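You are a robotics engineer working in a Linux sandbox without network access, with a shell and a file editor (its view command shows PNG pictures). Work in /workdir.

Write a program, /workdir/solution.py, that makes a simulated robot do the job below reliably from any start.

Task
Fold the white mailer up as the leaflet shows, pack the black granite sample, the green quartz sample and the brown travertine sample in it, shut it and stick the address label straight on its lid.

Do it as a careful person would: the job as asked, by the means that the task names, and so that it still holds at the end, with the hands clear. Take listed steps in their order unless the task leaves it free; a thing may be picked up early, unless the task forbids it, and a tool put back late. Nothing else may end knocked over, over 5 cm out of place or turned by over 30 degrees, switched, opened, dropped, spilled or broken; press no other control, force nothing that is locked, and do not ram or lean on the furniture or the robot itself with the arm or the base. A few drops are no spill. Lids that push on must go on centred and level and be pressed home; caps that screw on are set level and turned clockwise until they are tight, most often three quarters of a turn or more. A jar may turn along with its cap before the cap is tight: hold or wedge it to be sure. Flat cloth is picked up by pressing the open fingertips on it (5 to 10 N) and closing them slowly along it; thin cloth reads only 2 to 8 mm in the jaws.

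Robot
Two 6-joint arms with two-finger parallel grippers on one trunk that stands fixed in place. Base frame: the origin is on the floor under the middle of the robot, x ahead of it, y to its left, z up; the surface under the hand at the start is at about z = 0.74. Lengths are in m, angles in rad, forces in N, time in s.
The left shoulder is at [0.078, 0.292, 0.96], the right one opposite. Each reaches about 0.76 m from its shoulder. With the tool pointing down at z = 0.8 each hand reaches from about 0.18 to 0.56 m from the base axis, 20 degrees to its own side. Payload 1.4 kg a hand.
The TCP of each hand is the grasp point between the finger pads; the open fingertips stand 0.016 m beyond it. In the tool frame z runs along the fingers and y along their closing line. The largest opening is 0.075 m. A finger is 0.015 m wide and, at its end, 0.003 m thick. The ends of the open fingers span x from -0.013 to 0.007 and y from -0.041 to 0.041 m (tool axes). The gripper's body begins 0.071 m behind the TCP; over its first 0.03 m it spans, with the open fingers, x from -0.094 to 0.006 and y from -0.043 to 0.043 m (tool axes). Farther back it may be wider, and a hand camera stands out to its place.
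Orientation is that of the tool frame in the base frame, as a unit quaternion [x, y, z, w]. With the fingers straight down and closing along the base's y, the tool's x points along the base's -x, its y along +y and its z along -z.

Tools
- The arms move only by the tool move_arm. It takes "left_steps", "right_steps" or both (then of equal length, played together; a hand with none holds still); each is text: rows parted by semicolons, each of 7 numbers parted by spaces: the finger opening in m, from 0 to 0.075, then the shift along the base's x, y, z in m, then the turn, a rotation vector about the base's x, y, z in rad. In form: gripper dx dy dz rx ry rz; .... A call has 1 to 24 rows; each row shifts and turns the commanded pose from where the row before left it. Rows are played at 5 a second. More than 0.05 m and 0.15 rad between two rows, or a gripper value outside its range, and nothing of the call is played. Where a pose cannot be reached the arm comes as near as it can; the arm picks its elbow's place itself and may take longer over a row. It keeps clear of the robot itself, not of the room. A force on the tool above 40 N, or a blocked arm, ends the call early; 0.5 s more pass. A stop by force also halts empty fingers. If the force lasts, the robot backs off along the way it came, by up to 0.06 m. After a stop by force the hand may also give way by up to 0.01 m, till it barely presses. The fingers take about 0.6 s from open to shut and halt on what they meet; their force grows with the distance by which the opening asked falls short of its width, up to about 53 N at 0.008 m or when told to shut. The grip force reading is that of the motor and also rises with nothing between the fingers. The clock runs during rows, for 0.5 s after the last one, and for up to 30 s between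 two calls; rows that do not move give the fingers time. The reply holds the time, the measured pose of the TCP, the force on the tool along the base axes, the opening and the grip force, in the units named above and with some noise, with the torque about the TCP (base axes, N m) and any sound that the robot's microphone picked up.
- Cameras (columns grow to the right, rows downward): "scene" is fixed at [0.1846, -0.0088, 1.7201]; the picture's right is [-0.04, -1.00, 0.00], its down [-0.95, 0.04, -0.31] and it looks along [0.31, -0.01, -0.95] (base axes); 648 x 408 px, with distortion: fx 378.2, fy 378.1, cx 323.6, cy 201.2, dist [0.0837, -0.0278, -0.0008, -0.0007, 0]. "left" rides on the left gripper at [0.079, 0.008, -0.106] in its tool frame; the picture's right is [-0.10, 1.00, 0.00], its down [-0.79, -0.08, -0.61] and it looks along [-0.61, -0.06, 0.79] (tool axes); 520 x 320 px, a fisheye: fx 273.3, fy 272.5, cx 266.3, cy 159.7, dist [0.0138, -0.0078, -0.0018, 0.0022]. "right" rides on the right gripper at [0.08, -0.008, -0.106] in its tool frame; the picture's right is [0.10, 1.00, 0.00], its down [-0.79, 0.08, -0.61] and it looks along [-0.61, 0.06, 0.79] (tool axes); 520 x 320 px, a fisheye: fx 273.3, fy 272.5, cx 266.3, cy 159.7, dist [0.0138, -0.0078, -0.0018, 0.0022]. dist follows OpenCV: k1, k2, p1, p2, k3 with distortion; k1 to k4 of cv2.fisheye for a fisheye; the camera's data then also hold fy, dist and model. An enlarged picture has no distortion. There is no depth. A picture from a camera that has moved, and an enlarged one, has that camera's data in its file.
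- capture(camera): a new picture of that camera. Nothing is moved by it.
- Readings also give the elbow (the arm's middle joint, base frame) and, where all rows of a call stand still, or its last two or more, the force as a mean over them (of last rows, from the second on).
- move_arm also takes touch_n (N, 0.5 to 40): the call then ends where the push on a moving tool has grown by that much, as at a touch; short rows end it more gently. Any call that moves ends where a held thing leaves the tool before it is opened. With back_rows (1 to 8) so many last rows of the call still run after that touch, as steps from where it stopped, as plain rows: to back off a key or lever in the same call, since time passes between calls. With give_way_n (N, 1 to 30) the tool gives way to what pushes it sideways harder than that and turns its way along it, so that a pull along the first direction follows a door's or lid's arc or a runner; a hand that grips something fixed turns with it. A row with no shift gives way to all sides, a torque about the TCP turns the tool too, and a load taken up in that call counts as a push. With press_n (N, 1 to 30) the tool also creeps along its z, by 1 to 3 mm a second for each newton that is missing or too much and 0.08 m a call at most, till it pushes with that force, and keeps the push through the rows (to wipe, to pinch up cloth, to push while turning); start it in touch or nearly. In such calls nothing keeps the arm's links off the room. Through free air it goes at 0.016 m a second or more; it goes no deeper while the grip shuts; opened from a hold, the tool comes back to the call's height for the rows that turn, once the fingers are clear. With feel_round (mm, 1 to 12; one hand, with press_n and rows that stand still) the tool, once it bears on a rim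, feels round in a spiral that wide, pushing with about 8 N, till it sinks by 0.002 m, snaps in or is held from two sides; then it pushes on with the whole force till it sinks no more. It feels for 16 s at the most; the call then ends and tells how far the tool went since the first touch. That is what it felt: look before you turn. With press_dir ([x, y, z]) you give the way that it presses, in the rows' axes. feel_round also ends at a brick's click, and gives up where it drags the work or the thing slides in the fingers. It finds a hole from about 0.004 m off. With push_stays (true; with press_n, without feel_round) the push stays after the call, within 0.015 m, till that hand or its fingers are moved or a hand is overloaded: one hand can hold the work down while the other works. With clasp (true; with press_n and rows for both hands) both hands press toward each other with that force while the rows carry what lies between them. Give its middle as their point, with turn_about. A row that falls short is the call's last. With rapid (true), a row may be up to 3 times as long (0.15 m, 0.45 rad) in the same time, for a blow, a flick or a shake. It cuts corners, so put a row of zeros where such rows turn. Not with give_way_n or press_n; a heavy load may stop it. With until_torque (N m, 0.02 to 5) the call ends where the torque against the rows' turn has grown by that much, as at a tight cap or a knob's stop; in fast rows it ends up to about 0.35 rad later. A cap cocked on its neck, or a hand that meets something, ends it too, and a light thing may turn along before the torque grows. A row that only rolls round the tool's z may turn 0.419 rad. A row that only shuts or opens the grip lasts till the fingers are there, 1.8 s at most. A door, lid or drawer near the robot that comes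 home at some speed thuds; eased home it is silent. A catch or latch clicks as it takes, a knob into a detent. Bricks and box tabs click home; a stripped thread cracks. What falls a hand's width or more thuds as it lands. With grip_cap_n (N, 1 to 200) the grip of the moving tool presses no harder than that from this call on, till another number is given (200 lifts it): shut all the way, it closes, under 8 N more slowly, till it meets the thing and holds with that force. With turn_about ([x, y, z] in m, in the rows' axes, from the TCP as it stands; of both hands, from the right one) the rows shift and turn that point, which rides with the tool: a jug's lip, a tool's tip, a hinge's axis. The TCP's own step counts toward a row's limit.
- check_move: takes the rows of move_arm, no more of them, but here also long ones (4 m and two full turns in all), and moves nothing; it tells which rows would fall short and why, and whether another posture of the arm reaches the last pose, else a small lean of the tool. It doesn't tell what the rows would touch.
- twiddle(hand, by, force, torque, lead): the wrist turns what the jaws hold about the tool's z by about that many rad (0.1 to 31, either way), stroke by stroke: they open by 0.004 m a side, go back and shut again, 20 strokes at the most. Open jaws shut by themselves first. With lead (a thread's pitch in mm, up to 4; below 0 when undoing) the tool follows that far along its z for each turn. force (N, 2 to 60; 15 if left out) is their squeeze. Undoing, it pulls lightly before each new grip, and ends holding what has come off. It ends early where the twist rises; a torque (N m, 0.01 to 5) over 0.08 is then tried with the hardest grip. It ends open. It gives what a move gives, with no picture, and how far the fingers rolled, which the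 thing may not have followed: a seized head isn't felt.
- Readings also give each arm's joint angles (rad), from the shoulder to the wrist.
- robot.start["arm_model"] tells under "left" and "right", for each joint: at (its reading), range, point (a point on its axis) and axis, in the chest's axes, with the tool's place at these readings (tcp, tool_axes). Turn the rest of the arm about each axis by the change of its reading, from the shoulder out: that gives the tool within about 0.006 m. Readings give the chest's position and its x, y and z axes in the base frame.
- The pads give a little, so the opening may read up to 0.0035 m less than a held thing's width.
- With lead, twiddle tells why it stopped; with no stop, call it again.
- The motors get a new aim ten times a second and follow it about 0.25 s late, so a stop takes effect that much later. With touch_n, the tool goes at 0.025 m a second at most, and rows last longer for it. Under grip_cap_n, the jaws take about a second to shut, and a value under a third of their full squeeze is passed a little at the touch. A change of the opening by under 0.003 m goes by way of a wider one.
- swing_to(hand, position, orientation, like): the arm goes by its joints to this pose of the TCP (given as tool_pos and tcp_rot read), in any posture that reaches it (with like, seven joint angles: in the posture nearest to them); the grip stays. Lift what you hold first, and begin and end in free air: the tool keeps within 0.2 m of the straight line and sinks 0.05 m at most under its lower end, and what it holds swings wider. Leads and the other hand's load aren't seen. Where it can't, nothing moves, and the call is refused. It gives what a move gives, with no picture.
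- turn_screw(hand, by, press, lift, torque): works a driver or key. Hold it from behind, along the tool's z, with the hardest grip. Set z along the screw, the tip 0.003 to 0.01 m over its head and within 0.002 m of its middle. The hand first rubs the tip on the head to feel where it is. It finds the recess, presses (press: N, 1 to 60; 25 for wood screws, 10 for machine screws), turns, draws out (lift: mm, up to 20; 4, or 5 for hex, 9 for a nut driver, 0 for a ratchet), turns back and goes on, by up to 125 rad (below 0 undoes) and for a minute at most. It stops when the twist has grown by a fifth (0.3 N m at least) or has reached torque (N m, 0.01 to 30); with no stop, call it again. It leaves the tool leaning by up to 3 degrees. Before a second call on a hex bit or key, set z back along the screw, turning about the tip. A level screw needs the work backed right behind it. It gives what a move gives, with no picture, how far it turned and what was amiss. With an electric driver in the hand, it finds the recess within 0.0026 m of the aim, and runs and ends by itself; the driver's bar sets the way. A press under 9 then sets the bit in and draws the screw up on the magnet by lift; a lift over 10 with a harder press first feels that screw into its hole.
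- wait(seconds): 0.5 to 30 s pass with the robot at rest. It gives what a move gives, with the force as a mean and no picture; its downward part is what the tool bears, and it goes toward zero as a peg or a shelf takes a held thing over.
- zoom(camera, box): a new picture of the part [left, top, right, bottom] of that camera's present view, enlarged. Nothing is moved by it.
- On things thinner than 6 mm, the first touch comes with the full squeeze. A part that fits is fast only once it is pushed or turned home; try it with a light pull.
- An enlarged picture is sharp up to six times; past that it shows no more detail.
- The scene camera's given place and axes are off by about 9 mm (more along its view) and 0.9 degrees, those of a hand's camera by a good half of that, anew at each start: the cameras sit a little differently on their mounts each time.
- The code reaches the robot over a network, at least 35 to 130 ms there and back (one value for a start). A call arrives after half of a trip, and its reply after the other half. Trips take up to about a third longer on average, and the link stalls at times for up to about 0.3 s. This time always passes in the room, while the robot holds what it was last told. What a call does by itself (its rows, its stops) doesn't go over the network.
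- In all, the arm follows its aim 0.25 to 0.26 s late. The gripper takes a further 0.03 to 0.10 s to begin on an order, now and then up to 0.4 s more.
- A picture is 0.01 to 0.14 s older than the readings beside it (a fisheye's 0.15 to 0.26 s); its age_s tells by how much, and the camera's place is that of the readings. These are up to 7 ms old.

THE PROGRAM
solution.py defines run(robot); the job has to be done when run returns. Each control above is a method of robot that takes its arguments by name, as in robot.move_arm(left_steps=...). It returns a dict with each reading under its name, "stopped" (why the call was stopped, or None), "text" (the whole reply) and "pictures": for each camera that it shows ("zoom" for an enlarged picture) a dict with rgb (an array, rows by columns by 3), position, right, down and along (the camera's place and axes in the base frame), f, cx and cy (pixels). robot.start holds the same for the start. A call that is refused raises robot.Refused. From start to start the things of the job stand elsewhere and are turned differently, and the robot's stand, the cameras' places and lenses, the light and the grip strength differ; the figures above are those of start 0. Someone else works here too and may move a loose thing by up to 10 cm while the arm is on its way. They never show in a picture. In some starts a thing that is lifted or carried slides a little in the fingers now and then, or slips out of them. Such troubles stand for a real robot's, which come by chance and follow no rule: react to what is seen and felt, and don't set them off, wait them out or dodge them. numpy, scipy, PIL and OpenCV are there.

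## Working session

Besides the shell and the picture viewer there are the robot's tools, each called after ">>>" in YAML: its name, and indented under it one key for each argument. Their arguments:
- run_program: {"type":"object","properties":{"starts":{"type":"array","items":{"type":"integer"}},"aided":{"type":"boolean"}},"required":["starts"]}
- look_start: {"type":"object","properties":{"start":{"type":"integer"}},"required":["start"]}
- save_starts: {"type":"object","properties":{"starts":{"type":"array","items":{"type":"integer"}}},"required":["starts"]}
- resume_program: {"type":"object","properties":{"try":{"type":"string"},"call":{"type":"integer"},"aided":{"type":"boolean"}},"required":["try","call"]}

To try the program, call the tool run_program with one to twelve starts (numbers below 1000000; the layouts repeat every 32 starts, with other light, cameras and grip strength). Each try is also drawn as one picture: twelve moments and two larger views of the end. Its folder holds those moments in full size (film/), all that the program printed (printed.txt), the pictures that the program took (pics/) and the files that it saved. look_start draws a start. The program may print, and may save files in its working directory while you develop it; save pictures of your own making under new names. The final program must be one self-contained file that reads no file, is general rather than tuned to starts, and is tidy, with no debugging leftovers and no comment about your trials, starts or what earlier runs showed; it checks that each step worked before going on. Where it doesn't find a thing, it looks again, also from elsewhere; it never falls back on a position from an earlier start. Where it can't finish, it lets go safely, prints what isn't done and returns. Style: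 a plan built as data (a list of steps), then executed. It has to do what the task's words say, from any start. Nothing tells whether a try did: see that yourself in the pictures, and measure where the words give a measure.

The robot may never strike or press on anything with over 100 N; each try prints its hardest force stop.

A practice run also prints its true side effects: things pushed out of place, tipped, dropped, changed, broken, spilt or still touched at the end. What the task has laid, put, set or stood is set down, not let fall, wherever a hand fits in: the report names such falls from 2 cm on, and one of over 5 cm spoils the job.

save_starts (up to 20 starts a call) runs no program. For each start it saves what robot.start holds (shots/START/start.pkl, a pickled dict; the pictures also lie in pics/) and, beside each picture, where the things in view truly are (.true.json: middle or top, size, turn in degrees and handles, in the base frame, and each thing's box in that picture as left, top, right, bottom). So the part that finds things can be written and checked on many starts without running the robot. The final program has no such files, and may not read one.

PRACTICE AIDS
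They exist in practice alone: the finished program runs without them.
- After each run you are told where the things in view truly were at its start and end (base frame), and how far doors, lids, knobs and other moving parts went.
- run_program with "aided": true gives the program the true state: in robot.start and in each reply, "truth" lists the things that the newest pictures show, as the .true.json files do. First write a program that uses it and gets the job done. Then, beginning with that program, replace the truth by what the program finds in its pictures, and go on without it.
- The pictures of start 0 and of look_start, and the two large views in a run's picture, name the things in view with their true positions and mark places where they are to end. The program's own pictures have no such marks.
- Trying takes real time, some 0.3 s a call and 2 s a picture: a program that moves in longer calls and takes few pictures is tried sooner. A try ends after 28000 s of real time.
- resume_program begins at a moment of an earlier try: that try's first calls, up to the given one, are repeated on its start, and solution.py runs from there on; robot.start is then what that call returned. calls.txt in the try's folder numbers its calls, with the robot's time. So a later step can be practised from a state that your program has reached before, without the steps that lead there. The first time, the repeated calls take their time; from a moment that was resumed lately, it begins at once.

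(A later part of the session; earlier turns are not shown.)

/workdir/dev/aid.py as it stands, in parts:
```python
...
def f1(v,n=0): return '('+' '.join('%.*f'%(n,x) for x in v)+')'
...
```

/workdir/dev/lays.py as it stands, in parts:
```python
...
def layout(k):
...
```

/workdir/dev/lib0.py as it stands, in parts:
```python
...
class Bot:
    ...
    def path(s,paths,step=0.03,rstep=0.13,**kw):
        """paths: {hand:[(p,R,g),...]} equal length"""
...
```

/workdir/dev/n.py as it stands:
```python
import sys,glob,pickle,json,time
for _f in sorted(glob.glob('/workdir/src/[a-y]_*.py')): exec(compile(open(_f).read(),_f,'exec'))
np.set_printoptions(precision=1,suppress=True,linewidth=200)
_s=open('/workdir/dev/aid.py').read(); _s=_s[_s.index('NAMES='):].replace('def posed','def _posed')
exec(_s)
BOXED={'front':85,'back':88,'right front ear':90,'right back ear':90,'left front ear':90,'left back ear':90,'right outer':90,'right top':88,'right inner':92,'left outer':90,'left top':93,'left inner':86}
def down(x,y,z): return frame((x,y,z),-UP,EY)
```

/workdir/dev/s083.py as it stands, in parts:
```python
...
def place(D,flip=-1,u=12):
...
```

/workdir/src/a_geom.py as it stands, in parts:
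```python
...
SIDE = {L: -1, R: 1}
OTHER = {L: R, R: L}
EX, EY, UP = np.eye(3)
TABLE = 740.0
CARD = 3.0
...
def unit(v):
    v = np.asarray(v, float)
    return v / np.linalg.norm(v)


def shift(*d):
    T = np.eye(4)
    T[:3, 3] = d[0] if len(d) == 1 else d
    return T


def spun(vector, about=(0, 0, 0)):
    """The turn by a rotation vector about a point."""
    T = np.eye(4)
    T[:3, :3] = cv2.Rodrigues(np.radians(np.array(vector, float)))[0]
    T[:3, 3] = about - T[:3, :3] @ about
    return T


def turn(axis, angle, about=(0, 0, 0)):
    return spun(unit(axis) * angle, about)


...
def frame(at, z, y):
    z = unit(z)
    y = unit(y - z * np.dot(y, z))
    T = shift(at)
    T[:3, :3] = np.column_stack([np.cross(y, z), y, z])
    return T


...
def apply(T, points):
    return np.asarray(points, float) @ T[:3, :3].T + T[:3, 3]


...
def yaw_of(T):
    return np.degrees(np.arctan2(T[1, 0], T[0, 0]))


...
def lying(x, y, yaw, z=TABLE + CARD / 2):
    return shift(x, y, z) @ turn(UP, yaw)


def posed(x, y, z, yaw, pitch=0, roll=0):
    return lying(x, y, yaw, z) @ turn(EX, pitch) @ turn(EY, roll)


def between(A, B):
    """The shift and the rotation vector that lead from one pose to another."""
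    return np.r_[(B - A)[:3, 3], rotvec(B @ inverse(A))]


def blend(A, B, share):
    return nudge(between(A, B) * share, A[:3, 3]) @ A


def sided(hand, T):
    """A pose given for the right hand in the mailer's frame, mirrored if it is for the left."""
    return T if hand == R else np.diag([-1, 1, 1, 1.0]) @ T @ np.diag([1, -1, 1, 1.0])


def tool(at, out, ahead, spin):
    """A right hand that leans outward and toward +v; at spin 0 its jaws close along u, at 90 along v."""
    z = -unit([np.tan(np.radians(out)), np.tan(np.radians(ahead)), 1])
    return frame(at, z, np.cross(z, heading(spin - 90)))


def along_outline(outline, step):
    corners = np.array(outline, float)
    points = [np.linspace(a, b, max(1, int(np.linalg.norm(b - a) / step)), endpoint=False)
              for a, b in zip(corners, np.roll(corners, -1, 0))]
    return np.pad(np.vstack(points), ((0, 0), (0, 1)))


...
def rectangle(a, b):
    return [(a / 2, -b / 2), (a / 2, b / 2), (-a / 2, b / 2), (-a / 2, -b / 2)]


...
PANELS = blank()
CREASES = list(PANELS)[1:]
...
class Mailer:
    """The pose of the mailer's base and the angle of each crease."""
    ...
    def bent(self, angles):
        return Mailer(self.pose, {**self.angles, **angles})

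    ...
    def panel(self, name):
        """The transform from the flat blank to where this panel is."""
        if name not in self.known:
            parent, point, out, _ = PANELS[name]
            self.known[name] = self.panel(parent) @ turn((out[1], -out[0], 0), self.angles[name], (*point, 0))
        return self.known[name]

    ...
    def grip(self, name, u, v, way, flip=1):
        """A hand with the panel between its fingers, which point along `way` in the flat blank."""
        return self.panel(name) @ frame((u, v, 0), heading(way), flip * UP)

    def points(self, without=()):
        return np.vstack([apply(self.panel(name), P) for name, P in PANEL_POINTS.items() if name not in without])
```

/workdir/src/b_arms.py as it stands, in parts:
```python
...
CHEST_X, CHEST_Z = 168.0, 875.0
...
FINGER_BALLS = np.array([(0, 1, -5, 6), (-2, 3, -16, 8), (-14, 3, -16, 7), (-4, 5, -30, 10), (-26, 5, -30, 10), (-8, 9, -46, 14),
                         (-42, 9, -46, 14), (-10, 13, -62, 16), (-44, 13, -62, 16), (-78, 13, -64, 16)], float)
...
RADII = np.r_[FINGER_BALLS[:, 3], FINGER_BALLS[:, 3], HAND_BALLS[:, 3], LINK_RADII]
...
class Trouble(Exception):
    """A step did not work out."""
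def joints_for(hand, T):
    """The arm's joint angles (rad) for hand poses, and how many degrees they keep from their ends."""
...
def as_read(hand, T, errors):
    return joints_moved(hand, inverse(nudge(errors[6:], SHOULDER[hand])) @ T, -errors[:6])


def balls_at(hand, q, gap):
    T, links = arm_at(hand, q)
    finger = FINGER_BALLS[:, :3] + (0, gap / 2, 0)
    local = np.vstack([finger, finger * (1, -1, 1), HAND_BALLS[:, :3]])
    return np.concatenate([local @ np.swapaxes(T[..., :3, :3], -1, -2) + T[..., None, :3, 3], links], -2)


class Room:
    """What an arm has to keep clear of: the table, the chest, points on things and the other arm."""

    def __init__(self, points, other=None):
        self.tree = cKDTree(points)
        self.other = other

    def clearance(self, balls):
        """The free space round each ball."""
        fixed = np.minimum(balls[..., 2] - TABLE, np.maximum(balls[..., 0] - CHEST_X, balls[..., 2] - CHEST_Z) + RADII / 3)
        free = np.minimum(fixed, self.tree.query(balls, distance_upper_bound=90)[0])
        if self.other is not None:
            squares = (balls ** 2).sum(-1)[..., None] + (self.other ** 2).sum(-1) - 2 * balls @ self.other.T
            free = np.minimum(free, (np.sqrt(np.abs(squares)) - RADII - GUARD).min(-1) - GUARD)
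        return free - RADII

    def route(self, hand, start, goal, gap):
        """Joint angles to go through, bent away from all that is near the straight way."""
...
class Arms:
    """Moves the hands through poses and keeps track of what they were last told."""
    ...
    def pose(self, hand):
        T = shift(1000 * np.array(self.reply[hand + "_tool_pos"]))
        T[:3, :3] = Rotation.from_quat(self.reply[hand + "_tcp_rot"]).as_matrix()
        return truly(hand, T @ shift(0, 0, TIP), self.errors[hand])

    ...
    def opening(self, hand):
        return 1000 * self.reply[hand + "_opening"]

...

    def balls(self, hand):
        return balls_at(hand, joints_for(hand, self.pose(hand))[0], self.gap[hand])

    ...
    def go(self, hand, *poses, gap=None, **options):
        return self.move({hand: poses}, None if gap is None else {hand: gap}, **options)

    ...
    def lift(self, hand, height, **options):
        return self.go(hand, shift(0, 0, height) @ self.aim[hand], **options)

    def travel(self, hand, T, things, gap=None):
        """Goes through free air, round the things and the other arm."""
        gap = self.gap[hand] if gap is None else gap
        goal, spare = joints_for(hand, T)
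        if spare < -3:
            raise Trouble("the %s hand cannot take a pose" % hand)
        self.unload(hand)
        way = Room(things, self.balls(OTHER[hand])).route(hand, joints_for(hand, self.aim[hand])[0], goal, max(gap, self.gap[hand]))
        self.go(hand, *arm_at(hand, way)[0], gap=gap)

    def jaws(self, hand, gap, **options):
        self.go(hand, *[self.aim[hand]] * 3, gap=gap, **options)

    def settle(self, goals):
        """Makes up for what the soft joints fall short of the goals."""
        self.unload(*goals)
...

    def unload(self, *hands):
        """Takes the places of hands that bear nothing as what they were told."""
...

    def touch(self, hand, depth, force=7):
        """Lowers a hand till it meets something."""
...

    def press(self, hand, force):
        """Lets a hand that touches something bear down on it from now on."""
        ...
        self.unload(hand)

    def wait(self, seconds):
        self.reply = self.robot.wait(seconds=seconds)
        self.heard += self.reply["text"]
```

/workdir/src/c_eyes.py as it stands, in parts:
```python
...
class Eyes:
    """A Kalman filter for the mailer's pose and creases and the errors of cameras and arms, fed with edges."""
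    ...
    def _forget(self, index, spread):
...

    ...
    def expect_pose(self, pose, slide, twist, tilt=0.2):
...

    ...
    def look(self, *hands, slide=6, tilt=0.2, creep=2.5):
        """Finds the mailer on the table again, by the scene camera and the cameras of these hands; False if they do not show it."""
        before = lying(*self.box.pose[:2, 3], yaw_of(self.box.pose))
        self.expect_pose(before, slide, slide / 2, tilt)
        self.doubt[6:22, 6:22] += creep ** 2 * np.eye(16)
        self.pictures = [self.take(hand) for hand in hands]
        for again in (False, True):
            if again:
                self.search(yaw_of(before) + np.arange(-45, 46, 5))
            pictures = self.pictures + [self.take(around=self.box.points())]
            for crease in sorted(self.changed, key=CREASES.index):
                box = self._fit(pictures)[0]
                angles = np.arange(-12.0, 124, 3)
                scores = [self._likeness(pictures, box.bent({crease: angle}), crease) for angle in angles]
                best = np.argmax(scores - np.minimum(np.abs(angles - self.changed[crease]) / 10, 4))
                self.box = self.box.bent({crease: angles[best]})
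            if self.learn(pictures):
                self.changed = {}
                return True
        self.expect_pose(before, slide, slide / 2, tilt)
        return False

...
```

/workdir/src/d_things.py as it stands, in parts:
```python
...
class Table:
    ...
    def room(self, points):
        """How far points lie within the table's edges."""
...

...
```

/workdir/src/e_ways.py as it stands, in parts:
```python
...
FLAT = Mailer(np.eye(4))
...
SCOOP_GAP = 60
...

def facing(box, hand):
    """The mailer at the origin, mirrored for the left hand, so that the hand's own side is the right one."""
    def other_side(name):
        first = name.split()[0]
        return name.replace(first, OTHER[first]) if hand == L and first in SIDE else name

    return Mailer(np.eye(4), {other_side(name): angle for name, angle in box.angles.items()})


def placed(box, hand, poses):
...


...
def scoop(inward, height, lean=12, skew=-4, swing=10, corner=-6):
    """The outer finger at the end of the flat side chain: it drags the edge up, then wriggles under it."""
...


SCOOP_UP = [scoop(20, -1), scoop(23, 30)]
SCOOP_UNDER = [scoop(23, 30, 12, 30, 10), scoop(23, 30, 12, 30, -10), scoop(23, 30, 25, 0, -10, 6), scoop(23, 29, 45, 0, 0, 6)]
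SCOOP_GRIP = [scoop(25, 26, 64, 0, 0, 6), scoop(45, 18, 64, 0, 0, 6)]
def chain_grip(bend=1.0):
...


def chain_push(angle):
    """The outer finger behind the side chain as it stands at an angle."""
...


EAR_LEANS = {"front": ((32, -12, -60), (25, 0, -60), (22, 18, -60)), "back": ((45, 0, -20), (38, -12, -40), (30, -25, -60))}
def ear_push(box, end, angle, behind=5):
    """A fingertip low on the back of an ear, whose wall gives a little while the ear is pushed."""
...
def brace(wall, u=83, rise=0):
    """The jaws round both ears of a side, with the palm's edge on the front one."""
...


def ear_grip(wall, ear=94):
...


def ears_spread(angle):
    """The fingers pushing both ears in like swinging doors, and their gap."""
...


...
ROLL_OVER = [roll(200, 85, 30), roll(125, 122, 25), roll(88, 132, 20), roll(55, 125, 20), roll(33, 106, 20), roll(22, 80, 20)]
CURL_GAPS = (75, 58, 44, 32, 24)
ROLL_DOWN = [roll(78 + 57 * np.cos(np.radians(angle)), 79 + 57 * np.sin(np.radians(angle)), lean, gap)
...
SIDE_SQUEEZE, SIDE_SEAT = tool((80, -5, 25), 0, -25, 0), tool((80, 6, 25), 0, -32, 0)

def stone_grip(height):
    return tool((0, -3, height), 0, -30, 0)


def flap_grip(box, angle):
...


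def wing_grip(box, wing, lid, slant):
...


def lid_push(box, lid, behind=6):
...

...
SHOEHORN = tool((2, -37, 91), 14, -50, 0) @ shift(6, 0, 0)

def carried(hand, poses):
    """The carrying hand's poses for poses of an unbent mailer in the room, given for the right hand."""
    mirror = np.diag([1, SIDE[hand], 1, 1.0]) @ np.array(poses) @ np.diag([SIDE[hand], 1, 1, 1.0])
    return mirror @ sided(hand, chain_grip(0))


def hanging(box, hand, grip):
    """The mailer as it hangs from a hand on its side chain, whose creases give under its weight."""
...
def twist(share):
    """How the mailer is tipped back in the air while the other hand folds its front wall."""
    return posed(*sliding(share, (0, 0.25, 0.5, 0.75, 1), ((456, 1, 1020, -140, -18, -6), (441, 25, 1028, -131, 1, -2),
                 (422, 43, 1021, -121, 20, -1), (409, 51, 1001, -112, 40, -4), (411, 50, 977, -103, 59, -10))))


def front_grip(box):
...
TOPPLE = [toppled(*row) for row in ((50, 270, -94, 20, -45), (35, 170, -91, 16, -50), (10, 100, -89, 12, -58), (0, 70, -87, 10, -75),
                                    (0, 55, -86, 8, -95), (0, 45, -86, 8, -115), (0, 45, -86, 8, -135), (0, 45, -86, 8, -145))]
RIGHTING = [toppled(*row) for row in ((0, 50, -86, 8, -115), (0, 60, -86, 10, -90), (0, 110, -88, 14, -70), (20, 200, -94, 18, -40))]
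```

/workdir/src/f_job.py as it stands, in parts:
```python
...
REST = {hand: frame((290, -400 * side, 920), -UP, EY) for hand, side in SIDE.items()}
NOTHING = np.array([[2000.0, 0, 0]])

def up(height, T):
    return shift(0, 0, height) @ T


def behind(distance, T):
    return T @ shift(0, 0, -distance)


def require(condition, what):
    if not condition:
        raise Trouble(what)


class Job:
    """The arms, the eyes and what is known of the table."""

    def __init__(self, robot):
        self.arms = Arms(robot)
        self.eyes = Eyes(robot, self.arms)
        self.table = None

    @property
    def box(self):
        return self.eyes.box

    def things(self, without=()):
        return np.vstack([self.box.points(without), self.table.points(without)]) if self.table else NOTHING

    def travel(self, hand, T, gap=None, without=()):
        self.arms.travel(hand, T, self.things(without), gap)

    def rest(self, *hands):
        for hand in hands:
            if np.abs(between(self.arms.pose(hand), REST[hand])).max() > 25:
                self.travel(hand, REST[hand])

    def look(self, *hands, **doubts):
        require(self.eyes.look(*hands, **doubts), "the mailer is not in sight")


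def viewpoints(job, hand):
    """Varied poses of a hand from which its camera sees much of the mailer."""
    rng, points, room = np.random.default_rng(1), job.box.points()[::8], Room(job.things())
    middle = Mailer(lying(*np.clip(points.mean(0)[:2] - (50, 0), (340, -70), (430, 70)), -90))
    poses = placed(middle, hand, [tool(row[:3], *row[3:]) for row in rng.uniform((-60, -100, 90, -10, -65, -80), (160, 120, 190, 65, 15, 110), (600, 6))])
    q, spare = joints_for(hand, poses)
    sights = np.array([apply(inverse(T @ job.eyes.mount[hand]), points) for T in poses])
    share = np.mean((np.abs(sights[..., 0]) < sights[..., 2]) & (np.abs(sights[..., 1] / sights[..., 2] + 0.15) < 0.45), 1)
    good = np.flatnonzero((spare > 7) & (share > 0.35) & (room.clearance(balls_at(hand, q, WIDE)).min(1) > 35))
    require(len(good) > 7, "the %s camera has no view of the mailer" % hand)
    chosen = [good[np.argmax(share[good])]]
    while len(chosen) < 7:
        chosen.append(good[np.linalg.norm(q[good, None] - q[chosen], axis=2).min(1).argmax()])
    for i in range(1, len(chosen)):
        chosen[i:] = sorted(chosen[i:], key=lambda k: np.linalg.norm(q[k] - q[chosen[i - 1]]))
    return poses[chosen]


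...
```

```bash
cd /workdir; python3 - <<'E'
s=open('src/b_arms.py').read()
s=s.replace('''    def __init__(self, points, other=None):
        self.tree = cKDTree(points)
        self.other = other
''','''    def __init__(self, points, other=None, bulk=0, floor=TABLE):
        self.tree = cKDTree(points)
        self.other, self.floor = other, floor
        self.radii = RADII + bulk * np.isin(np.arange(len(RADII)), (0, len(FINGER_BALLS)))
''')
s=s.replace('''        fixed = np.minimum(balls[..., 2] - TABLE, np.maximum(balls[..., 0] - CHEST_X, balls[..., 2] - CHEST_Z) + RADII / 3)
''','''        fixed = np.minimum(balls[..., 2] - self.floor, before_chest(balls) + RADII / 3)
''')
s=s.replace("        return free - RADII\n","        return free - self.radii\n")
s=s.replace('''class Room:''','''def before_chest(points):
    return np.maximum(points[..., 0] - CHEST_X, points[..., 2] - CHEST_Z)


class Room:''')
s=s.replace('''    def balls(self, hand):''','''    def spare(self, hand, poses):
        """How far the joints keep from their ends in these poses."""
        first = joints_for(hand, poses)[1]
        return np.where(first < -8, first, joints_for(hand, as_read(hand, poses, self.errors[hand]))[1])

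    def balls(self, hand):''')
s=s.replace('''    def travel(self, hand, T, things, gap=None):''','''    def travel(self, hand, T, things, gap=None, bulk=0):''')
s=s.replace('''        goal, spare = joints_for(hand, T)
        if spare < -3:
            raise Trouble("the %s hand cannot take a pose" % hand)
        self.unload(hand)
        way = Room(things, self.balls(OTHER[hand])).route(hand, joints_for(hand, self.aim[hand])[0], goal, max(gap, self.gap[hand]))
''','''        if self.spare(hand, T) < -4:
            raise Trouble("the %s hand cannot take a pose" % hand)
        self.unload(hand)
        start, goal = joints_for(hand, np.array([self.aim[hand], T]))[0]
        way = Room(things, self.balls(OTHER[hand]), bulk).route(hand, start, goal, max(gap, self.gap[hand]))
''')
s=s.replace('''    def wait(self, seconds):''','''    def grip(self, hand, least, most, what):
        """Shuts the jaws and makes sure that they hold something of about that thickness."""
        self.jaws(hand, 0, grip_cap_n=200)
        if not least < self.opening(hand) < most:
            raise Trouble("the %s hand has missed %s" % (hand, what))

    def wait(self, seconds):''')
open('src/b_arms.py','w').write(s)

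s=open('src/e_ways.py').read()
s=s.replace('''def stone_grip(height):
    return tool((0, -3, height), 0, -30, 0)
''','''SIDE_GRIP = tool((80, -12, 45), 0, -32, 0)
BASE_HOLDS = [tool((u, v, CARD / 2), out, ahead, spin) for u, v in ((15, 0), (35, 0), (30, -10))
              for out in (15, 25, 35) for ahead in (-25, -12, 0) for spin in (30, 50, 70, 90)]


def stone_grip(lean=30, short=3):
    """The jaws across a sample whose foot is at the origin."""
    return tool((0, -short, 0), 0, -lean, 0)
''').replace('''-32, 0)


SIDE_GRIP''','''-32, 0)
SIDE_GRIP''')
s=s.replace('''def carried(hand''','''def label_pinch(height, pitch, flip, slant=0, along=-27):
    """The jaws above and below the near end of a label whose middle is at the origin."""
    return shift(0, along, height) @ turn(UP, slant) @ frame((0, 0, 0), EY - UP * np.tan(np.radians(pitch)), flip * UP)


def carried(hand''')
s=s.replace('''def facing(box, hand):''','''def up(height, T):
    return shift(0, 0, height) @ T


def behind(distance, T):
    return T @ shift(0, 0, -distance)


def facing(box, hand):''')
s=s.replace('''    return posed(*sliding''','''    return posed(*sliding''')
open('src/e_ways.py','w').write(s)

s=open('src/a_geom.py').read()
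s=s.replace('''    return spun(unit(axis) * angle, about)''','''    return spun(unit(axis) * angle, about)''')
open('src/a_geom.py','w').write(s)

s=open('src/f_job.py').read()
a=s.index('def up(height'); b=s.index('def require')
s=s[:a]+s[b:]
a=s.index('class Job:'); b=s.index('def viewpoints')
s=s[:a]+'''class Job:
    """The arms, the eyes, what is known of the table and the places chosen for the work."""

    def __init__(self, robot):
        self.arms = Arms(robot)
        self.eyes = Eyes(robot, self.arms)
        self.table = None
        self.places = {}
        self.carrier = self.tucker = R
        self.holder = None
        self.packed = []

    @property
    def box(self):
        return self.eyes.box

    def on(self, hand, poses):
        return placed(self.box, hand, poses)

    def seen_by(self, hand):
        return facing(self.box, hand)

    def things(self, without=()):
        return np.vstack([self.box.points(without), self.table.points(without)]) if self.table else NOTHING

    def travel(self, hand, T, gap=None, without=(), bulk=0):
        self.arms.travel(hand, T, self.things(without), gap, bulk)

    def rest(self, *hands):
        for hand in hands:
            if hand == self.holder:
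                self.release()
            if np.abs(between(self.arms.pose(hand), REST[hand])).max() > 25:
                self.travel(hand, REST[hand])

    def look(self, *hands, **doubts):
        require(self.eyes.look(*hands, **doubts), "the mailer is not in sight")

    def approach(self, hand, T, gap, **doubts):
        """Takes a hand to a pose that is given for the mailer, and makes sure from there that the mailer has stayed."""
        for _ in range(4):
            goal = self.on(hand, T)
            self.travel(hand, goal, gap)
            self.look(hand, **doubts)
            if np.abs(between(goal, self.on(hand, T))).max() < 15:
                return self.arms.settle({hand: self.on(hand, T)})
        raise Trouble("the mailer does not stay in place")

    def hold_base(self, hand, others):
        """Bears down on the base with a fingertip, clear of the given poses of the other hand."""
        if self.holder == hand:
            return
        self.release()
        holds = self.on(hand, BASE_HOLDS)
        balls = balls_at(hand, joints_for(hand, holds)[0], 0)
        walls = self.things(without=["base"] + [name for name in PANELS if abs(self.box.panel(name)[2, 2]) > 0.98])
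        taken = balls_at(OTHER[hand], joints_for(OTHER[hand], self.on(OTHER[hand], others))[0], SCOOP_GAP)
        free = np.min([Room(walls, other, floor=0).clearance(balls).min(1) for other in taken], 0)
        spare = np.minimum(self.arms.spare(hand, holds), self.arms.spare(hand, up(100, holds)))
        best = BASE_HOLDS[np.argmax(np.minimum(spare, free) + (spare + free) / 20)]
        self.approach(hand, up(70, best), 0)
        self.arms.go(hand, self.on(hand, up(12, best)))
        self.arms.settle({hand: self.on(hand, up(12, best))})
        require(self.arms.touch(hand, 30), "the %s hand does not find the base" % hand)
        self.arms.press(hand, 18)
        self.holder = hand

    def release(self):
        """Takes off the hand that bears down on the base."""
        if self.holder:
            self.arms.lift(self.holder, 100)
        self.holder = None


'''+s[b:]
open('src/f_job.py','w').write(s)
E
cat > src/g_places.py <<'E'


# ---------------------------------------------------------------- where to work

STANDING = {"front": 77, "back": 60}
BOXED = FLAT.bent({**{name: 90 for name in CREASES if "wing" not in name}, "lid": 0, "flap": 0})
WING_SLANTS = (56, 42)


def grid(xs, ys, yaws, z=TABLE + CARD / 2):
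    return np.array([lying(x, y, yaw, z) for x in xs for y in ys for yaw in yaws])


def moved(places, points):
    return points @ np.swapaxes(places[:, :3, :3], 1, 2) + places[:, None, :3, 3]


def apart(A, B):
    """How far a mailer has to go from one pose to another."""
    return np.linalg.norm((A - B)[..., :2, 3], axis=-1) + 170 * np.linalg.norm((A - B)[..., :2, 0], axis=-1)


def over_stones(balls, radii, middles):
    """The free space between balls and samples that lie at these spots."""
    low = (balls[..., 2] - radii < TABLE + STONE[2] + 25).reshape(-1, len(radii)).any(0)
    balls, radii = balls[..., None, low, :], radii[low]
    beside = np.linalg.norm(balls[..., :2] - middles[:, None], axis=-1) - np.hypot(*STONE[:2]) / 2
    return (np.hypot(np.maximum(beside, 0), np.maximum(balls[..., 2] - TABLE - STONE[2], 0)) - radii).min(-1, initial=99)


class Work:
    """A piece of work at the origin: points that the card sweeps, points that need the table, and poses of the hands."""

    def __init__(self, card, feet, ways):
        self.card, self.feet, self.ways = card, np.array(feet, float), [(hand, np.array(poses)) for hand, poses in ways]

    def sweep(self, places):
        """The balls that cover the card and the arms at these places, and their radii."""
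        arms = [balls_at(hand, joints_for(hand, places[:, None] @ poses)[0], SCOOP_GAP).reshape(len(places), -1, 3) for hand, poses in self.ways]
        return (np.concatenate([moved(places, self.card)] + arms, 1),
                np.r_[np.zeros(len(self.card)), np.tile(RADII, sum(len(poses) for _, poses in self.ways))])

    def ease(self, job, places):
        """How well the work fits at these places; samples that are in its way count against it."""
        spare = np.min([job.arms.spare(hand, places[:, None] @ poses).min(1) for hand, poses in self.ways], 0)
        ease = np.minimum(spare, job.table.room(moved(places, self.feet)).min(1) / 2)
        tree = cKDTree(job.table.points(without=STONES))
        stones = np.array([pose[:2, 3] for pose in job.table.stones.values()]).reshape(-1, 2)
        in_way = np.zeros(len(places))
        for part in np.array_split(np.flatnonzero(ease > ease.max() - 30), 1 + len(places) // 40):
            if len(part):
                balls, radii = self.sweep(places[part])
                free = np.minimum(tree.query(balls, distance_upper_bound=80)[0] - 6, before_chest(balls) + radii / 3) - radii
                ease[part] = np.minimum(ease[part], free.min(1) / 2)
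                in_way[part] = (over_stones(balls, radii, stones) < 10).sum(1)
        return np.minimum(ease, 8) + np.minimum(ease, 20) / 5 - 1.2 * in_way

    def best(self, job, places, costs=0):
        scores = self.ease(job, places) - costs
        return places[scores.argmax()], scores.max()


def piled(box, heights, step=5):
    return np.vstack([box.points()[::step] + UP * height for height in heights])


def taking_up(hand):
    poses = [scoop(-14, 60), scoop(-14, 0), *SCOOP_UP, *SCOOP_UNDER, *SCOOP_GRIP, chain_grip(), up(130, chain_grip()), up(270, chain_grip())]
    return Work(piled(FLAT, (0, 60), 3), [(-60 * SIDE[hand], 20, 0), (150 * SIDE[hand], 20, 0)], [(hand, sided(hand, np.array(poses)))])


def twisting(hand):
    shares, other = np.linspace(0, 1, 5), OTHER[hand]
    grips = carried(hand, [twist(share) for share in shares])
    boxes = [hanging(FLAT.bent({"front": 135 * share}), hand, grip) for share, grip in zip(shares, grips)]
    fronts = [placed(box, other, front_grip(facing(box, other))) for box in boxes]
    return Work(np.vstack([box.points()[::5] for box in boxes]), [(500, 0, 0)], [(hand, grips), (other, [behind(70, fronts[0])] + fronts)])


def toppling(hand):
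    def bearing(pose):
        pitch, height = np.degrees(np.arctan2(-pose[2, 1], pose[2, 2])), apply(pose, (0, 54, 0))[2] - TABLE
        return Mailer(pose, {"front": 77, "back": max(0, pitch - np.degrees(np.arcsin(min(height / 247, 1))))}).points()[::4]

    card = [bearing(pose) * (1, SIDE[hand], 1) for pose in TOPPLE[1:] + RIGHTING]
    card += [hanging(FLAT.bent({"front": 77}), hand, grip).points()[::4] for grip in carried(hand, [TOPPLE[0], RIGHTING[-1]])]
    return Work(np.vstack(card), [(x, y, 0) for x in (150, 250) for y in (-60, 60)], [(hand, carried(hand, TOPPLE + RIGHTING))])


def folding_sides(carrier):
    box = FLAT.bent(STANDING)
    both = [ear_push(box, end, angle) for end in EAR_LEANS for angle in (0, 75, 145)]
    both += [scoop(-14, 0), *SCOOP_UNDER, chain_push(30), chain_push(90), behind(70, ROLL_OUTSIDE), ROLL_OUTSIDE, *ROLL_OVER[1::2], SIDE_SEAT]
    own = {R: [ear_grip(60), ear_grip(97)], L: [brace(73), brace(93), ears_spread(50)[0], ears_spread(160)[0]]}
    own[carrier] += [chain_grip(), behind(55, chain_grip())]
    return Work(piled(box, (0, 60), 3), along_outline(rectangle(166, 108), 200), [(hand, sided(hand, np.array(both + own[hand]))) for hand in SIDE])


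def shutting(tucker):
    own = {tucker: [flap_grip(BOXED, 0), flap_grip(BOXED, 66), SHOEHORN], OTHER[tucker]: [lid_push(BOXED, 38), lid_push(BOXED, 90)]}
    for hand, slant in zip(own, WING_SLANTS):
        own[hand] += [wing_grip(BOXED, wing, lid, slant) for wing, lid in ((0, 0), (94, 0), (94, 40))]
    return Work(BOXED.points()[::3], along_outline(rectangle(166, 108), 200), [(hand, sided(hand, np.array(poses))) for hand, poses in own.items()])


def shutting_place(tucker):
    return lying(400, -60 * SIDE[tucker], -90 - 3 * SIDE[tucker])


def slide_way(job, goal):
    """Poses through which the flat blank slides to a goal clear of the feeder and the leaflet, with the points that it sweeps."""
    start, tree, rim = job.box.pose, cKDTree(job.table.points(without=STONES)), FLAT.points()[::3]
    vias = [goal] + sorted(grid(np.arange(360, 481, 30), np.arange(-90, 121, 30), (yaw_of(start), yaw_of(blend(start, goal, 0.5)))),
                           key=lambda via: apart(start, via) + apart(via, goal))
    wanted = min(18, tree.query(apply(start, rim))[0].min() - 3)
    for via in vias:
        steps = [blend(a, b, share) for a, b in ((start, via), (via, goal)) for share in np.linspace(0, 1, 2 + int(apart(a, b) / 20))]
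        swept = moved(np.array(steps), rim).reshape(-1, 3)
        if tree.query(swept, distance_upper_bound=20)[0].min() > wanted:
            return [via, goal], swept
    return None, None


def choose_places(job):
    """Settles which hand carries the blank, and where it is taken up, folded and set down."""
    options = []
    for hand in SIDE:
        starts = np.r_[[job.box.pose], grid(np.arange(350, 471, 20), np.arange(-90, 121, 30), np.arange(-110, -69, 8))]
        far = apart(starts, job.box.pose)
        scores = taking_up(hand).ease(job, starts) - np.where(far > 1, 3 + far / 100, 0)
        for i in np.argsort(-scores)[:12]:
            slide, swept = slide_way(job, starts[i]) if i else ([], NOTHING)
            if slide is not None:
                break
        else:
            continue
        sides = grid(np.arange(330, 451, 15), np.arange(-75, 106, 15), (-95, -90, -85))
        drift = np.min([apart(sides, shift(-15, 0, 0) @ shutting_place(tucker)) for tucker in SIDE], 0)
        works = {"start": (taking_up(hand), starts[i], scores[i])}
        for name, work, places, costs in (
                ("twist", twisting(hand), grid((20, 0, -20, -40), (0, -40, 40), [0], 30), 0),
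                ("topple", toppling(hand), grid(np.arange(310, 441, 15), SIDE[hand] * np.arange(-60, 91, 15), SIDE[hand] * np.arange(-20, 6, 4), 0), 0),
                ("sides", folding_sides(hand), sides, drift / 60)):
            works[name] = (work, *work.best(job, places, costs))
        scores = [score for _, _, score in works.values()]
        options.append((min(scores) + np.mean(scores), hand, slide, swept, works))
    require(options, "there is no room to work in")
    _, job.carrier, job.slide, swept, works = max(options, key=lambda option: option[0])
    job.places = {name: place for name, (_, place, _) in works.items()}
    sweeps = [work.sweep(place[None]) for work, place, _ in works.values()] + [(swept[None], np.zeros(len(swept)))]
    job.needed = np.concatenate([balls[0] for balls, _ in sweeps]), np.concatenate([radii for _, radii in sweeps])
    return options
E
python3 - <<'E'
s=open('/workdir/src/e_ways.py').read()
s=s.replace("CURL_GAPS = (75","ROLL_OUTSIDE = ROLL_OVER[0] @ shift(0, -30, 0)\nCURL_GAPS = (75")
open('/workdir/src/e_ways.py','w').write(s)
s=open('/workdir/dev/n.py').read()
s=s.replace("BOXED={","BOXED_={")
open('/workdir/dev/n.py','w').write(s)
E
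cat > /tmp/a.py <<'E'
import sys; sys.path.insert(0,'/workdir/dev')
from lays import *
for k in map(int,sys.argv[1:]):
    j=layout(k); t0=time.time(); opts=choose_places(j); b=j.box
    print('%2d'%k,f1([*b.pose[:2,3],yaw_of(b.pose)]),j.carrier,'stones',f1(over_stones(*j.needed,np.array([p[:2,3] for p in j.table.stones.values()]))),'%.1fs'%(time.time()-t0))
    for sc,h,slide,_,works in opts: print('     ',h[0],'%.1f'%sc,len(slide) and f1([*slide[0][:2,3],yaw_of(slide[0])]),*['%s%s%.0f'%(n,f1([*p[:2,3],yaw_of(p)]),s) for n,(w,p,s) in works.items()])
E
python3 /tmp/a.py 0 1 2 3 4 5 6 7 > /tmp/o1 & python3 /tmp/a.py 8 9 10 11 12 13 14 15 > /tmp/o2; wait; cat /tmp/o1 /tmp/o2
```

```text
 0 (411 -19 -103) right stones (-9 -14 45) 1.7s
      l 12.7 (470 -60 -86) start(470 -60 -86)7 twist(20 0 0)11 topple(340 30 16)11 sides(450 30 -90)5
      r 13.2 0 start(411 -19 -103)9 twist(20 0 0)11 topple(340 -30 -16)11 sides(450 60 -90)5
 1 (440 -80 -91) left stones (-8 9 54) 2.4s
      l 19.6 0 start(440 -80 -91)10 twist(20 0 0)11 topple(325 -15 4)10 sides(420 -15 -90)10
      r 16.9 (430 -60 -110) start(430 -60 -110)7 twist(20 0 0)11 topple(415 -60 -16)10 sides(420 90 -90)10
 2 (311 75 -110) right stones (-8 -14 -8) 6.9s
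      l 2.0 (350 0 -86) start(350 0 -86)-2 twist(-20 -40 0)10 topple(310 -15 4)10 sides(345 105 -90)-1
      r 5.2 0 start(311 75 -110)7 twist(0 40 0)10 topple(325 30 0)10 sides(345 105 -90)-1
 3 (435 -4 -99) right stones (-9 7 28) 3.0s
      l 16.0 (410 -60 -86) start(410 -60 -86)7 twist(20 0 0)11 topple(340 30 16)11 sides(390 60 -85)9
      r 16.4 (410 -30 -102) start(410 -30 -102)7 twist(20 0 0)11 topple(340 -30 -16)11 sides(390 -45 -95)10
 4 (436 118 -158) left stones (-16 -6 46) 8.1s
      l 1.5 (390 90 -114) start(410 90 -70)-1 twist(20 0 0)11 topple(310 -30 4)9 sides(360 105 -85)-3
      r -1.3 (370 0 -94) start(370 0 -94)1 twist(20 0 0)11 topple(310 15 -8)10 sides(345 90 -95)-5
 5 (399 -21 -115) right stones (-9 -7 2) 5.2s
      l 13.0 (370 -90 -86) start(370 -90 -86)5 twist(20 0 0)11 topple(310 15 16)10 sides(375 60 -90)8
      r 13.1 (350 -30 -102) start(350 -30 -102)5 twist(20 0 0)11 topple(340 -30 -16)10 sides(390 105 -95)8
 6 (320 8 -87) left stones (27 -14 -16) 6.5s
      l -3.8 0 start(320 8 -87)1 twist(0 -40 0)10 topple(310 -15 4)5 sides(390 75 -95)-6
 7 (386 14 -75) right stones (-7 -4 0) 3.6s
      l 15.2 (370 -30 -86) start(370 -30 -86)7 twist(20 0 0)11 topple(325 -15 4)10 sides(360 75 -90)7
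      r 15.5 (370 30 -94) start(370 30 -94)7 twist(20 0 0)11 topple(325 0 -8)10 sides(390 105 -95)8
 8 (353 -57 -74) left stones (-8 10 -16) 6.2s
      l 13.8 (350 -60 -94) start(350 -60 -94)5 twist(20 0 0)11 topple(385 30 12)10 sides(375 60 -85)8
      r 12.5 (350 -30 -102) start(350 -30 -102)4 twist(20 0 0)11 topple(340 -30 -16)11 sides(375 105 -95)7
 9 (410 33 -120) right stones (36 75 74) 2.5s
      l 16.1 (410 -30 -78) start(410 -30 -78)7 twist(20 0 0)11 topple(340 -30 0)10 sides(375 -45 -95)10
      r 17.7 (410 30 -102) start(410 30 -102)8 twist(20 0 0)11 topple(340 -30 -16)11 sides(375 -45 -95)10
10 (348 -2 -69) right stones (-5 -9 20) 7.5s
      l 1.3 (360 -30 -82) start(350 -30 -94)-3 twist(-20 -40 0)10 topple(310 0 12)10 sides(345 105 -90)2
      r 8.2 (360 0 -69) start(350 0 -94)3 twist(0 -40 0)10 topple(325 30 0)10 sides(345 105 -90)2
11 (435 -12 -107) left stones (-14 -16 73) 3.9s
      l 12.8 (350 -60 -94) start(350 -60 -94)5 twist(20 0 0)11 topple(340 30 16)11 sides(375 75 -85)8
      r 12.5 (350 -30 -102) start(350 -30 -102)5 twist(20 0 0)11 topple(325 30 0)10 sides(375 105 -95)6
12 (388 -75 -77) left stones (12 4 34) 2.0s
      l 18.6 (390 -90 -86) start(390 -90 -86)9 twist(20 0 0)11 topple(340 30 16)11 sides(390 -60 -90)10
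      r 16.3 (430 -60 -110) start(430 -60 -110)7 twist(20 0 0)11 topple(340 -30 -16)11 sides(390 -60 -95)11
13 (384 168 -117) right stones (22 21 45) 5.6s
      r 12.3 (390 120 -102) start(390 120 -102)6 twist(20 0 0)11 topple(325 60 4)10 sides(345 -75 -90)5
14 (465 -46 -112) right stones (-4 22 9) 2.1s
      l 15.6 (450 -90 -86) start(450 -90 -86)7 twist(20 0 0)11 topple(340 30 16)11 sides(420 45 -85)8
      r 18.5 0 start(465 -46 -112)9 twist(20 0 0)11 topple(415 -60 -16)10 sides(405 -15 -90)9
15 (539 -141 36) left stones (-16 -16 0) 3.1s
      l 10.5 (420 -90 36) start(410 -90 -86)2 twist(20 0 0)11 topple(325 0 8)10 sides(390 60 -85)10
      r 9.8 (480 -90 36) start(430 -60 -110)2 twist(20 0 0)11 topple(325 0 -8)10 sides(390 75 -90)10
```

```bash
cd /workdir; cat > /tmp/b.py <<'E'
import sys; sys.path.insert(0,'/workdir/dev')
from lays import *
w=folding_sides(R); names=['eF0','eF75','eF145','eB0','eB75','eB145','sc0','u1','u2','u3','u4','p30','p90','ro70','ro','r1','r3','r5','seat']
nm={R:names+['eg60','eg97','cg','cg55'],L:names+['br73','br93','sal50','sal160']}
j=layout(12)
print('joint limits')
for x in (320,345,370,400):
  for yaw in (-100,-90,-80):
    out=[]
    for y in (60,100,140,180):
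        P=lying(x,y,yaw); s=[(joints_for(h,P@p)[1],h) for h,p in w.ways]; sp,h=min(s,key=lambda t:t[0].min()); b,r=w.sweep(P[None]); out.append('%3d %s-%-6s ch%4d'%(sp.min(),h[0],nm[h][sp.argmin()],(before_chest(b)-2*r/3).min()))
    print(x,yaw,*out,sep=' | ')
for k in (2,4,6,10,13):
    j=layout(k); t=j.table; tree=cKDTree(t.points(without=STONES)); print(k,f1(t.label[:2,3]))
    for P in (lying(345,105,-90),lying(370,140,-90),lying(370,140,-100)):
        c=[tree.query(moved(P[None],w.card))[0].min()]
        out=[]
        for h,p in w.ways:
            d=(tree.query(balls_at(h,joints_for(h,P@p)[0],60))[0]-RADII).min(1); out+=['%s-%s:%d'%(h[0],nm[h][i],d[i]) for i in np.flatnonzero(d<22)]
        print('   ',f1(P[:2,3]),f1(c),*out)
E
python3 /tmp/b.py
```

```text
joint limits
320 | -100 |   8 r-ro     ch -47 |   2 r-eF0    ch -47 |  -2 r-eF0    ch -47 |  -7 l-sal50  ch -47
320 | -90 |  14 l-u1     ch -15 |  11 l-br73   ch -15 |   5 l-br73   ch -15 |   2 l-br73   ch -15
320 | -80 |   4 l-eF0    ch -47 |   6 l-u1     ch -47 |   6 l-br73   ch -47 |   1 l-br73   ch -47
345 | -100 |  11 r-eF145  ch -22 |   6 r-eF145  ch -22 |   1 r-eF0    ch -22 |  -6 l-sal50  ch -22
345 | -90 |  20 l-u1     ch   9 |  15 l-br73   ch   9 |  10 l-br73   ch   9 |   4 l-sal50  ch   9
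345 | -80 |  10 l-eF0    ch -22 |  11 l-u1     ch -22 |  11 l-br73   ch -22 |   6 l-br73   ch -22
370 | -100 |  13 r-eF145  ch   2 |   8 r-eF145  ch   2 |   3 r-eF145  ch   2 |  -4 l-sal50  ch   2
370 | -90 |  24 r-cg     ch  34 |  20 l-br73   ch  34 |  16 l-br73   ch  34 |   5 r-eg60   ch  34
370 | -80 |  16 l-eF0    ch   2 |  16 l-u1     ch   2 |  15 r-eg60   ch   2 |   0 r-eg60   ch   2
400 | -100 |  11 l-eB0    ch  32 |   8 l-eB0    ch  32 |   3 l-eB0    ch  32 |  -4 l-u4     ch  32
400 | -90 |  24 r-cg     ch  57 |  24 r-cg55   ch  57 |  10 r-eg60   ch  57 |  -3 r-eg60   ch  57
400 | -80 |  12 r-eB0    ch  32 |   9 r-eB0    ch  32 |   4 r-eB0    ch  32 |  -8 r-eg60   ch  32
2 (493 -184)
    (345 105) (72) r-eB0:14 r-sc0:19 r-u3:19 r-u4:11 r-cg:13 r-cg55:17
    (370 140) (66) r-sc0:11 r-u3:12 r-u4:3 r-cg:3 r-cg55:-10
    (370 140) (98)
4 (455 -218)
    (345 105) (57) r-sc0:7 r-u3:10 r-u4:3 r-cg:-8 r-cg55:-12
    (370 140) (85) r-cg:-6 r-cg55:-11
    (370 140) (92) r-cg55:13
6 (436 -209)
    (345 105) (53) r-eB0:21 r-sc0:2 r-u3:5 r-u4:-3 r-cg:-18 r-cg55:-12
    (370 140) (76) r-u4:18 r-ro:15 r-cg:-8 r-cg55:-12
    (370 140) (88) r-cg:10 r-cg55:-10
10 (505 -190)
    (345 105) (86) r-eB0:16
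    (370 140) (81) r-u4:18 r-cg:18 r-cg55:-3
    (370 140) (115)
13 (504 -147)
    (345 105) (65) r-eB0:-15 r-sc0:17 r-u3:19 r-u4:13
    (370 140) (60) r-eB0:9 r-sc0:5 r-u3:7 r-u4:-2 r-cg:-2 r-cg55:11
    (370 140) (93) r-eB0:1
```

```bash
cd /workdir; python3 - <<'E'
s=open('src/g_places.py').read()
s=s.replace("np.flatnonzero(ease > ease.max() - 30)","np.flatnonzero(ease > min(ease.max(), 8) - 8)")
s=s.replace("        in_way = np.zeros(len(places))\n","        in_way = np.full(len(places), 30)\n")
s=s.replace("grid(np.arange(350, 471, 20), np.arange(-90, 121, 30), np.arange(-110, -69, 8))","grid(np.arange(350, 471, 20), np.arange(-90, 151, 30), np.arange(-118, -69, 8))")
s=s.replace("sides = grid(np.arange(330, 451, 15), np.arange(-75, 106, 15), (-95, -90, -85))","sides = grid(np.arange(345, 451, 15), np.arange(-75, 151, 15), (-100, -95, -90, -85))")
s=s.replace("(-60 * SIDE[hand], 20, 0), (150 * SIDE[hand], 20, 0)","(-40 * SIDE[hand], 20, 0), (130 * SIDE[hand], 20, 0)")
s=s.replace("np.arange(-90, 121, 30), (yaw_of(start)","np.arange(-90, 151, 30), (yaw_of(start)").replace("grid(np.arange(360, 481, 30)","grid(np.arange(330, 481, 30)")
s=s.replace("along_outline(rectangle(166, 108), 200)","along_outline(rectangle(150, 80), 200)")
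open('src/g_places.py','w').write(s)
E
python3 /tmp/a.py 0 1 2 3 4 5 6 7 > /tmp/o1 & python3 /tmp/a.py 8 9 10 11 12 13 14 15 > /tmp/o2; wait; cat /tmp/o1 /tmp/o2
```

```text
 0 (411 -19 -103) right stones (-9 -14 44) 1.1s
      l 14.4 (470 -60 -86) start(470 -60 -86)7 twist(20 0 0)11 topple(340 30 16)11 sides(450 30 -90)6
      r 16.6 0 start(411 -19 -103)10 twist(20 0 0)11 topple(340 -30 -16)11 sides(450 45 -90)7
 1 (440 -80 -91) left stones (-14 9 54) 2.0s
      l 19.7 0 start(440 -80 -91)10 twist(20 0 0)11 topple(325 -15 4)10 sides(405 -30 -90)10
      r 17.0 (430 -60 -110) start(430 -60 -110)7 twist(20 0 0)11 topple(415 -60 -16)10 sides(405 60 -90)10
 2 (311 75 -110) left stones (-8 -14 -16) 6.1s
      l 2.0 (350 0 -86) start(350 0 -86)-2 twist(-20 -40 0)10 topple(310 -15 4)10 sides(345 105 -90)-1
 3 (435 -4 -99) right stones (-9 7 28) 2.7s
      l 16.0 (410 -60 -86) start(410 -60 -86)7 twist(20 0 0)11 topple(340 30 16)11 sides(390 60 -85)9
      r 16.4 (410 -30 -102) start(410 -30 -102)7 twist(20 0 0)11 topple(340 -30 -16)11 sides(390 -45 -95)10
 4 (436 118 -158) left stones (-16 -14 46) 6.3s
      l 3.7 (390 90 -114) start(410 90 -70)-1 twist(20 0 0)11 topple(310 -30 4)9 sides(360 120 -85)1
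      r 3.0 (410 150 -110) start(410 150 -110)-0 twist(20 0 0)11 topple(310 15 -8)10 sides(375 150 -100)-2
 5 (399 -21 -115) left stones (-9 -10 2) 4.3s
      l 13.0 (370 -90 -86) start(370 -90 -86)5 twist(20 0 0)11 topple(310 15 16)10 sides(375 60 -90)8
      r 12.3 (390 -30 -102) start(390 -30 -102)4 twist(20 0 0)11 topple(340 -30 -16)10 sides(375 135 -90)8
 6 (320 8 -87) right stones (0 0 -4) 6.6s
      r -6.9 (350 150 -94) start(350 150 -94)-8 twist(0 40 0)10 topple(310 30 -8)10 sides(360 150 -100)-8
 7 (386 14 -75) right stones (-7 -4 0) 3.0s
      l 15.2 (370 -30 -86) start(370 -30 -86)7 twist(20 0 0)11 topple(325 -15 4)10 sides(360 75 -90)7
      r 15.5 (370 30 -94) start(370 30 -94)7 twist(20 0 0)11 topple(325 0 -8)10 sides(390 105 -95)8
 8 (353 -57 -74) left stones (-8 10 -16) 4.9s
      l 13.8 (350 -60 -94) start(350 -60 -94)5 twist(20 0 0)11 topple(385 30 12)10 sides(375 60 -85)8
      r 11.8 (390 0 -102) start(390 0 -102)4 twist(20 0 0)11 topple(340 -30 -16)11 sides(375 135 -90)7
 9 (410 33 -120) right stones (36 75 74) 2.2s
      l 16.1 (410 -30 -78) start(410 -30 -78)7 twist(20 0 0)11 topple(340 -30 0)10 sides(375 -45 -95)10
      r 17.7 (410 30 -102) start(410 30 -102)8 twist(20 0 0)11 topple(340 -30 -16)11 sides(375 -45 -95)10
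10 (348 -2 -69) right stones (22 -7 -14) 4.8s
      l -1.9 (360 -30 -69) start(370 -30 -86)-6 twist(-20 -40 0)10 topple(310 0 12)10 sides(345 105 -90)2
      r -1.1 (360 0 -69) start(350 30 -94)-6 twist(0 -40 0)10 topple(325 30 0)10 sides(375 120 -95)5
11 (435 -12 -107) right stones (-8 -6 18) 3.4s
      l 12.8 (350 -60 -94) start(350 -60 -94)5 twist(20 0 0)11 topple(340 30 16)11 sides(375 75 -85)8
      r 15.7 (450 0 -118) start(450 0 -118)7 twist(20 0 0)11 topple(325 30 0)10 sides(390 75 -100)7
12 (388 -75 -77) left stones (12 4 34) 1.9s
      l 18.6 (390 -90 -86) start(390 -90 -86)9 twist(20 0 0)11 topple(340 30 16)11 sides(390 -60 -90)10
      r 16.3 (430 -60 -110) start(430 -60 -110)7 twist(20 0 0)11 topple(340 -30 -16)11 sides(390 -60 -95)11
13 (384 168 -117) right stones (22 21 45) 6.6s
      r 12.3 (390 120 -102) start(390 120 -102)6 twist(20 0 0)11 topple(325 60 4)10 sides(345 -75 -90)5
14 (465 -46 -112) right stones (-8 21 9) 1.8s
      l 15.7 (450 -90 -86) start(450 -90 -86)7 twist(20 0 0)11 topple(340 30 16)11 sides(405 60 -85)9
      r 18.7 0 start(465 -46 -112)9 twist(20 0 0)11 topple(415 -60 -16)10 sides(405 -45 -95)10
15 (539 -141 36) left stones (-16 -16 0) 2.6s
      l 10.5 (420 -90 36) start(410 -90 -86)2 twist(20 0 0)11 topple(325 0 8)10 sides(390 60 -85)10
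      r 9.8 (480 -90 36) start(430 -60 -110)2 twist(20 0 0)11 topple(325 0 -8)10 sides(390 75 -90)10
```

```bash
cd /workdir; python3 - <<'E'
s=open('src/g_places.py').read()
s=s.replace('''                free = np.minimum(tree.query(balls, distance_upper_bound=80)[0] - 6, before_chest(balls) + radii / 3) - radii
                ease[part] = np.minimum(ease[part], free.min(1) / 2)
''','''                free = np.minimum(tree.query(balls, distance_upper_bound=80)[0] - 6, before_chest(balls) + radii / 3) - radii
                ease[part] = np.minimum(ease[part], free.min(1) * 0.8)
''')
s=s.replace("grid(np.arange(350, 471, 20), np.arange(-90, 151, 30), np.arange(-118, -69, 8))","grid(np.r_[330:371:10, 390:471:20], np.arange(-90, 151, 30), np.arange(-114, -71, 6))")
s=s.replace("np.argsort(-scores)[:12]","np.argsort(-scores)[:8]")
s=s.replace('''    vias = [goal] + sorted(grid(np.arange(330, 481, 30), np.arange(-90, 151, 30), (yaw_of(start), yaw_of(blend(start, goal, 0.5)))),
                           key=lambda via: apart(start, via) + apart(via, goal))
    wanted = min(18, tree.query(apply(start, rim))[0].min() - 3)
    for via in vias:''','''    wanted = min(18, tree.query(moved(np.array([start, goal]), rim))[0].min() - 4)
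    vias = np.r_[[goal], grid(np.arange(300, 481, 30), np.arange(-90, 151, 30), [yaw_of(blend(start, goal, share)) for share in (0, 0.5, 1)])]
    vias = vias[tree.query(moved(vias, rim), distance_upper_bound=20)[0].min(1) > wanted]
    for via in vias[np.argsort(apart(start, vias) + 1.1 * apart(vias, goal))[:30]]:''')
open('src/g_places.py','w').write(s)
s=open('src/c_eyes.py').read()
s=s.replace('''        before = lying(*self.box.pose[:2, 3], yaw_of(self.box.pose))
        self.expect_pose(before, slide, slide / 2, tilt)
        self.doubt[6:22, 6:22] += creep ** 2 * np.eye(16)
''','''        before = lying(*self.box.pose[:2, 3], yaw_of(self.box.pose))
        self.box = self.box.at(before)
        self._forget([2, 3, 4], 0)
        self.doubt[:22, :22] += np.diag(np.r_[slide, slide, 1.5 * tilt, tilt, tilt, slide / 2, np.full(16, creep)] ** 2)
''')
open('src/c_eyes.py','w').write(s)
E
python3 /tmp/a.py 2 4 6 0 > /tmp/o1 & python3 /tmp/a.py 8 10 13 15 > /tmp/o2; wait; cat /tmp/o1 /tmp/o2
```

```text
 2 (311 75 -110) right stones (-7 -14 -8) 5.7s
      l -0.3 (360 0 -84) start(360 0 -84)-5 twist(0 -40 0)10 topple(325 0 8)10 sides(345 105 -90)1
      r 9.3 (340 30 -90) start(340 30 -90)2 twist(20 0 0)11 topple(310 30 0)10 sides(360 120 -95)5
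 4 (436 118 -158) left stones (-10 -14 56) 6.6s
      l 8.8 (340 -30 -90) start(340 -30 -90)2 twist(20 0 0)11 topple(310 -15 4)10 sides(360 120 -85)3
      r 3.9 (410 150 -108) start(410 150 -108)3 twist(20 0 0)11 topple(325 0 -8)10 sides(375 150 -100)-2
 6 (320 8 -87) left stones (-9 35 -6) 6.0s
      l -1.5 (330 -30 -90) start(330 -30 -90)-5 twist(0 -40 0)10 topple(310 -15 4)8 sides(360 135 -85)0
      r -9.9 (360 150 -96) start(360 150 -96)-7 twist(20 0 0)11 topple(310 15 -8)10 sides(360 150 -100)-11
 0 (411 -19 -103) right stones (-9 -14 44) 1.2s
      l 14.6 (450 -60 -84) start(450 -60 -84)8 twist(20 0 0)11 topple(340 30 16)11 sides(450 30 -90)6
      r 16.6 0 start(411 -19 -103)10 twist(20 0 0)11 topple(340 -30 -16)11 sides(450 45 -90)7
 8 (353 -57 -74) left stones (-8 10 -16) 5.4s
      l 16.4 (360 -60 -90) start(360 -60 -90)7 twist(20 0 0)11 topple(385 30 12)10 sides(375 60 -85)9
      r 13.4 (390 0 -102) start(390 0 -102)5 twist(20 0 0)11 topple(340 -30 -16)11 sides(375 120 -90)8
10 (348 -2 -69) right stones (0 -7 -14) 5.1s
      l -3.3 (360 -30 -84) start(360 -30 -84)-7 twist(-20 -40 0)10 topple(310 15 16)10 sides(345 105 -90)2
      r 8.5 (330 150 -84) start(330 150 -84)1 twist(0 -40 0)10 topple(310 30 0)10 sides(375 120 -95)6
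13 (384 168 -117) right stones (22 21 45) 4.5s
      l -1.9 (360 0 -84) start(360 0 -84)-7 twist(20 0 0)11 topple(310 15 16)10 sides(345 -75 -90)8
      r 15.4 (390 120 -102) start(390 120 -102)7 twist(20 0 0)11 topple(325 45 4)10 sides(345 -75 -90)8
15 (539 -141 36) left stones (-16 0 0) 2.7s
      l 11.2 (360 -60 36) start(360 -60 -90)3 twist(20 0 0)11 topple(325 0 8)10 sides(375 60 -85)11
      r 11.1 (450 -60 36) start(430 -30 -108)3 twist(20 0 0)11 topple(325 0 -8)10 sides(375 60 -85)11
```

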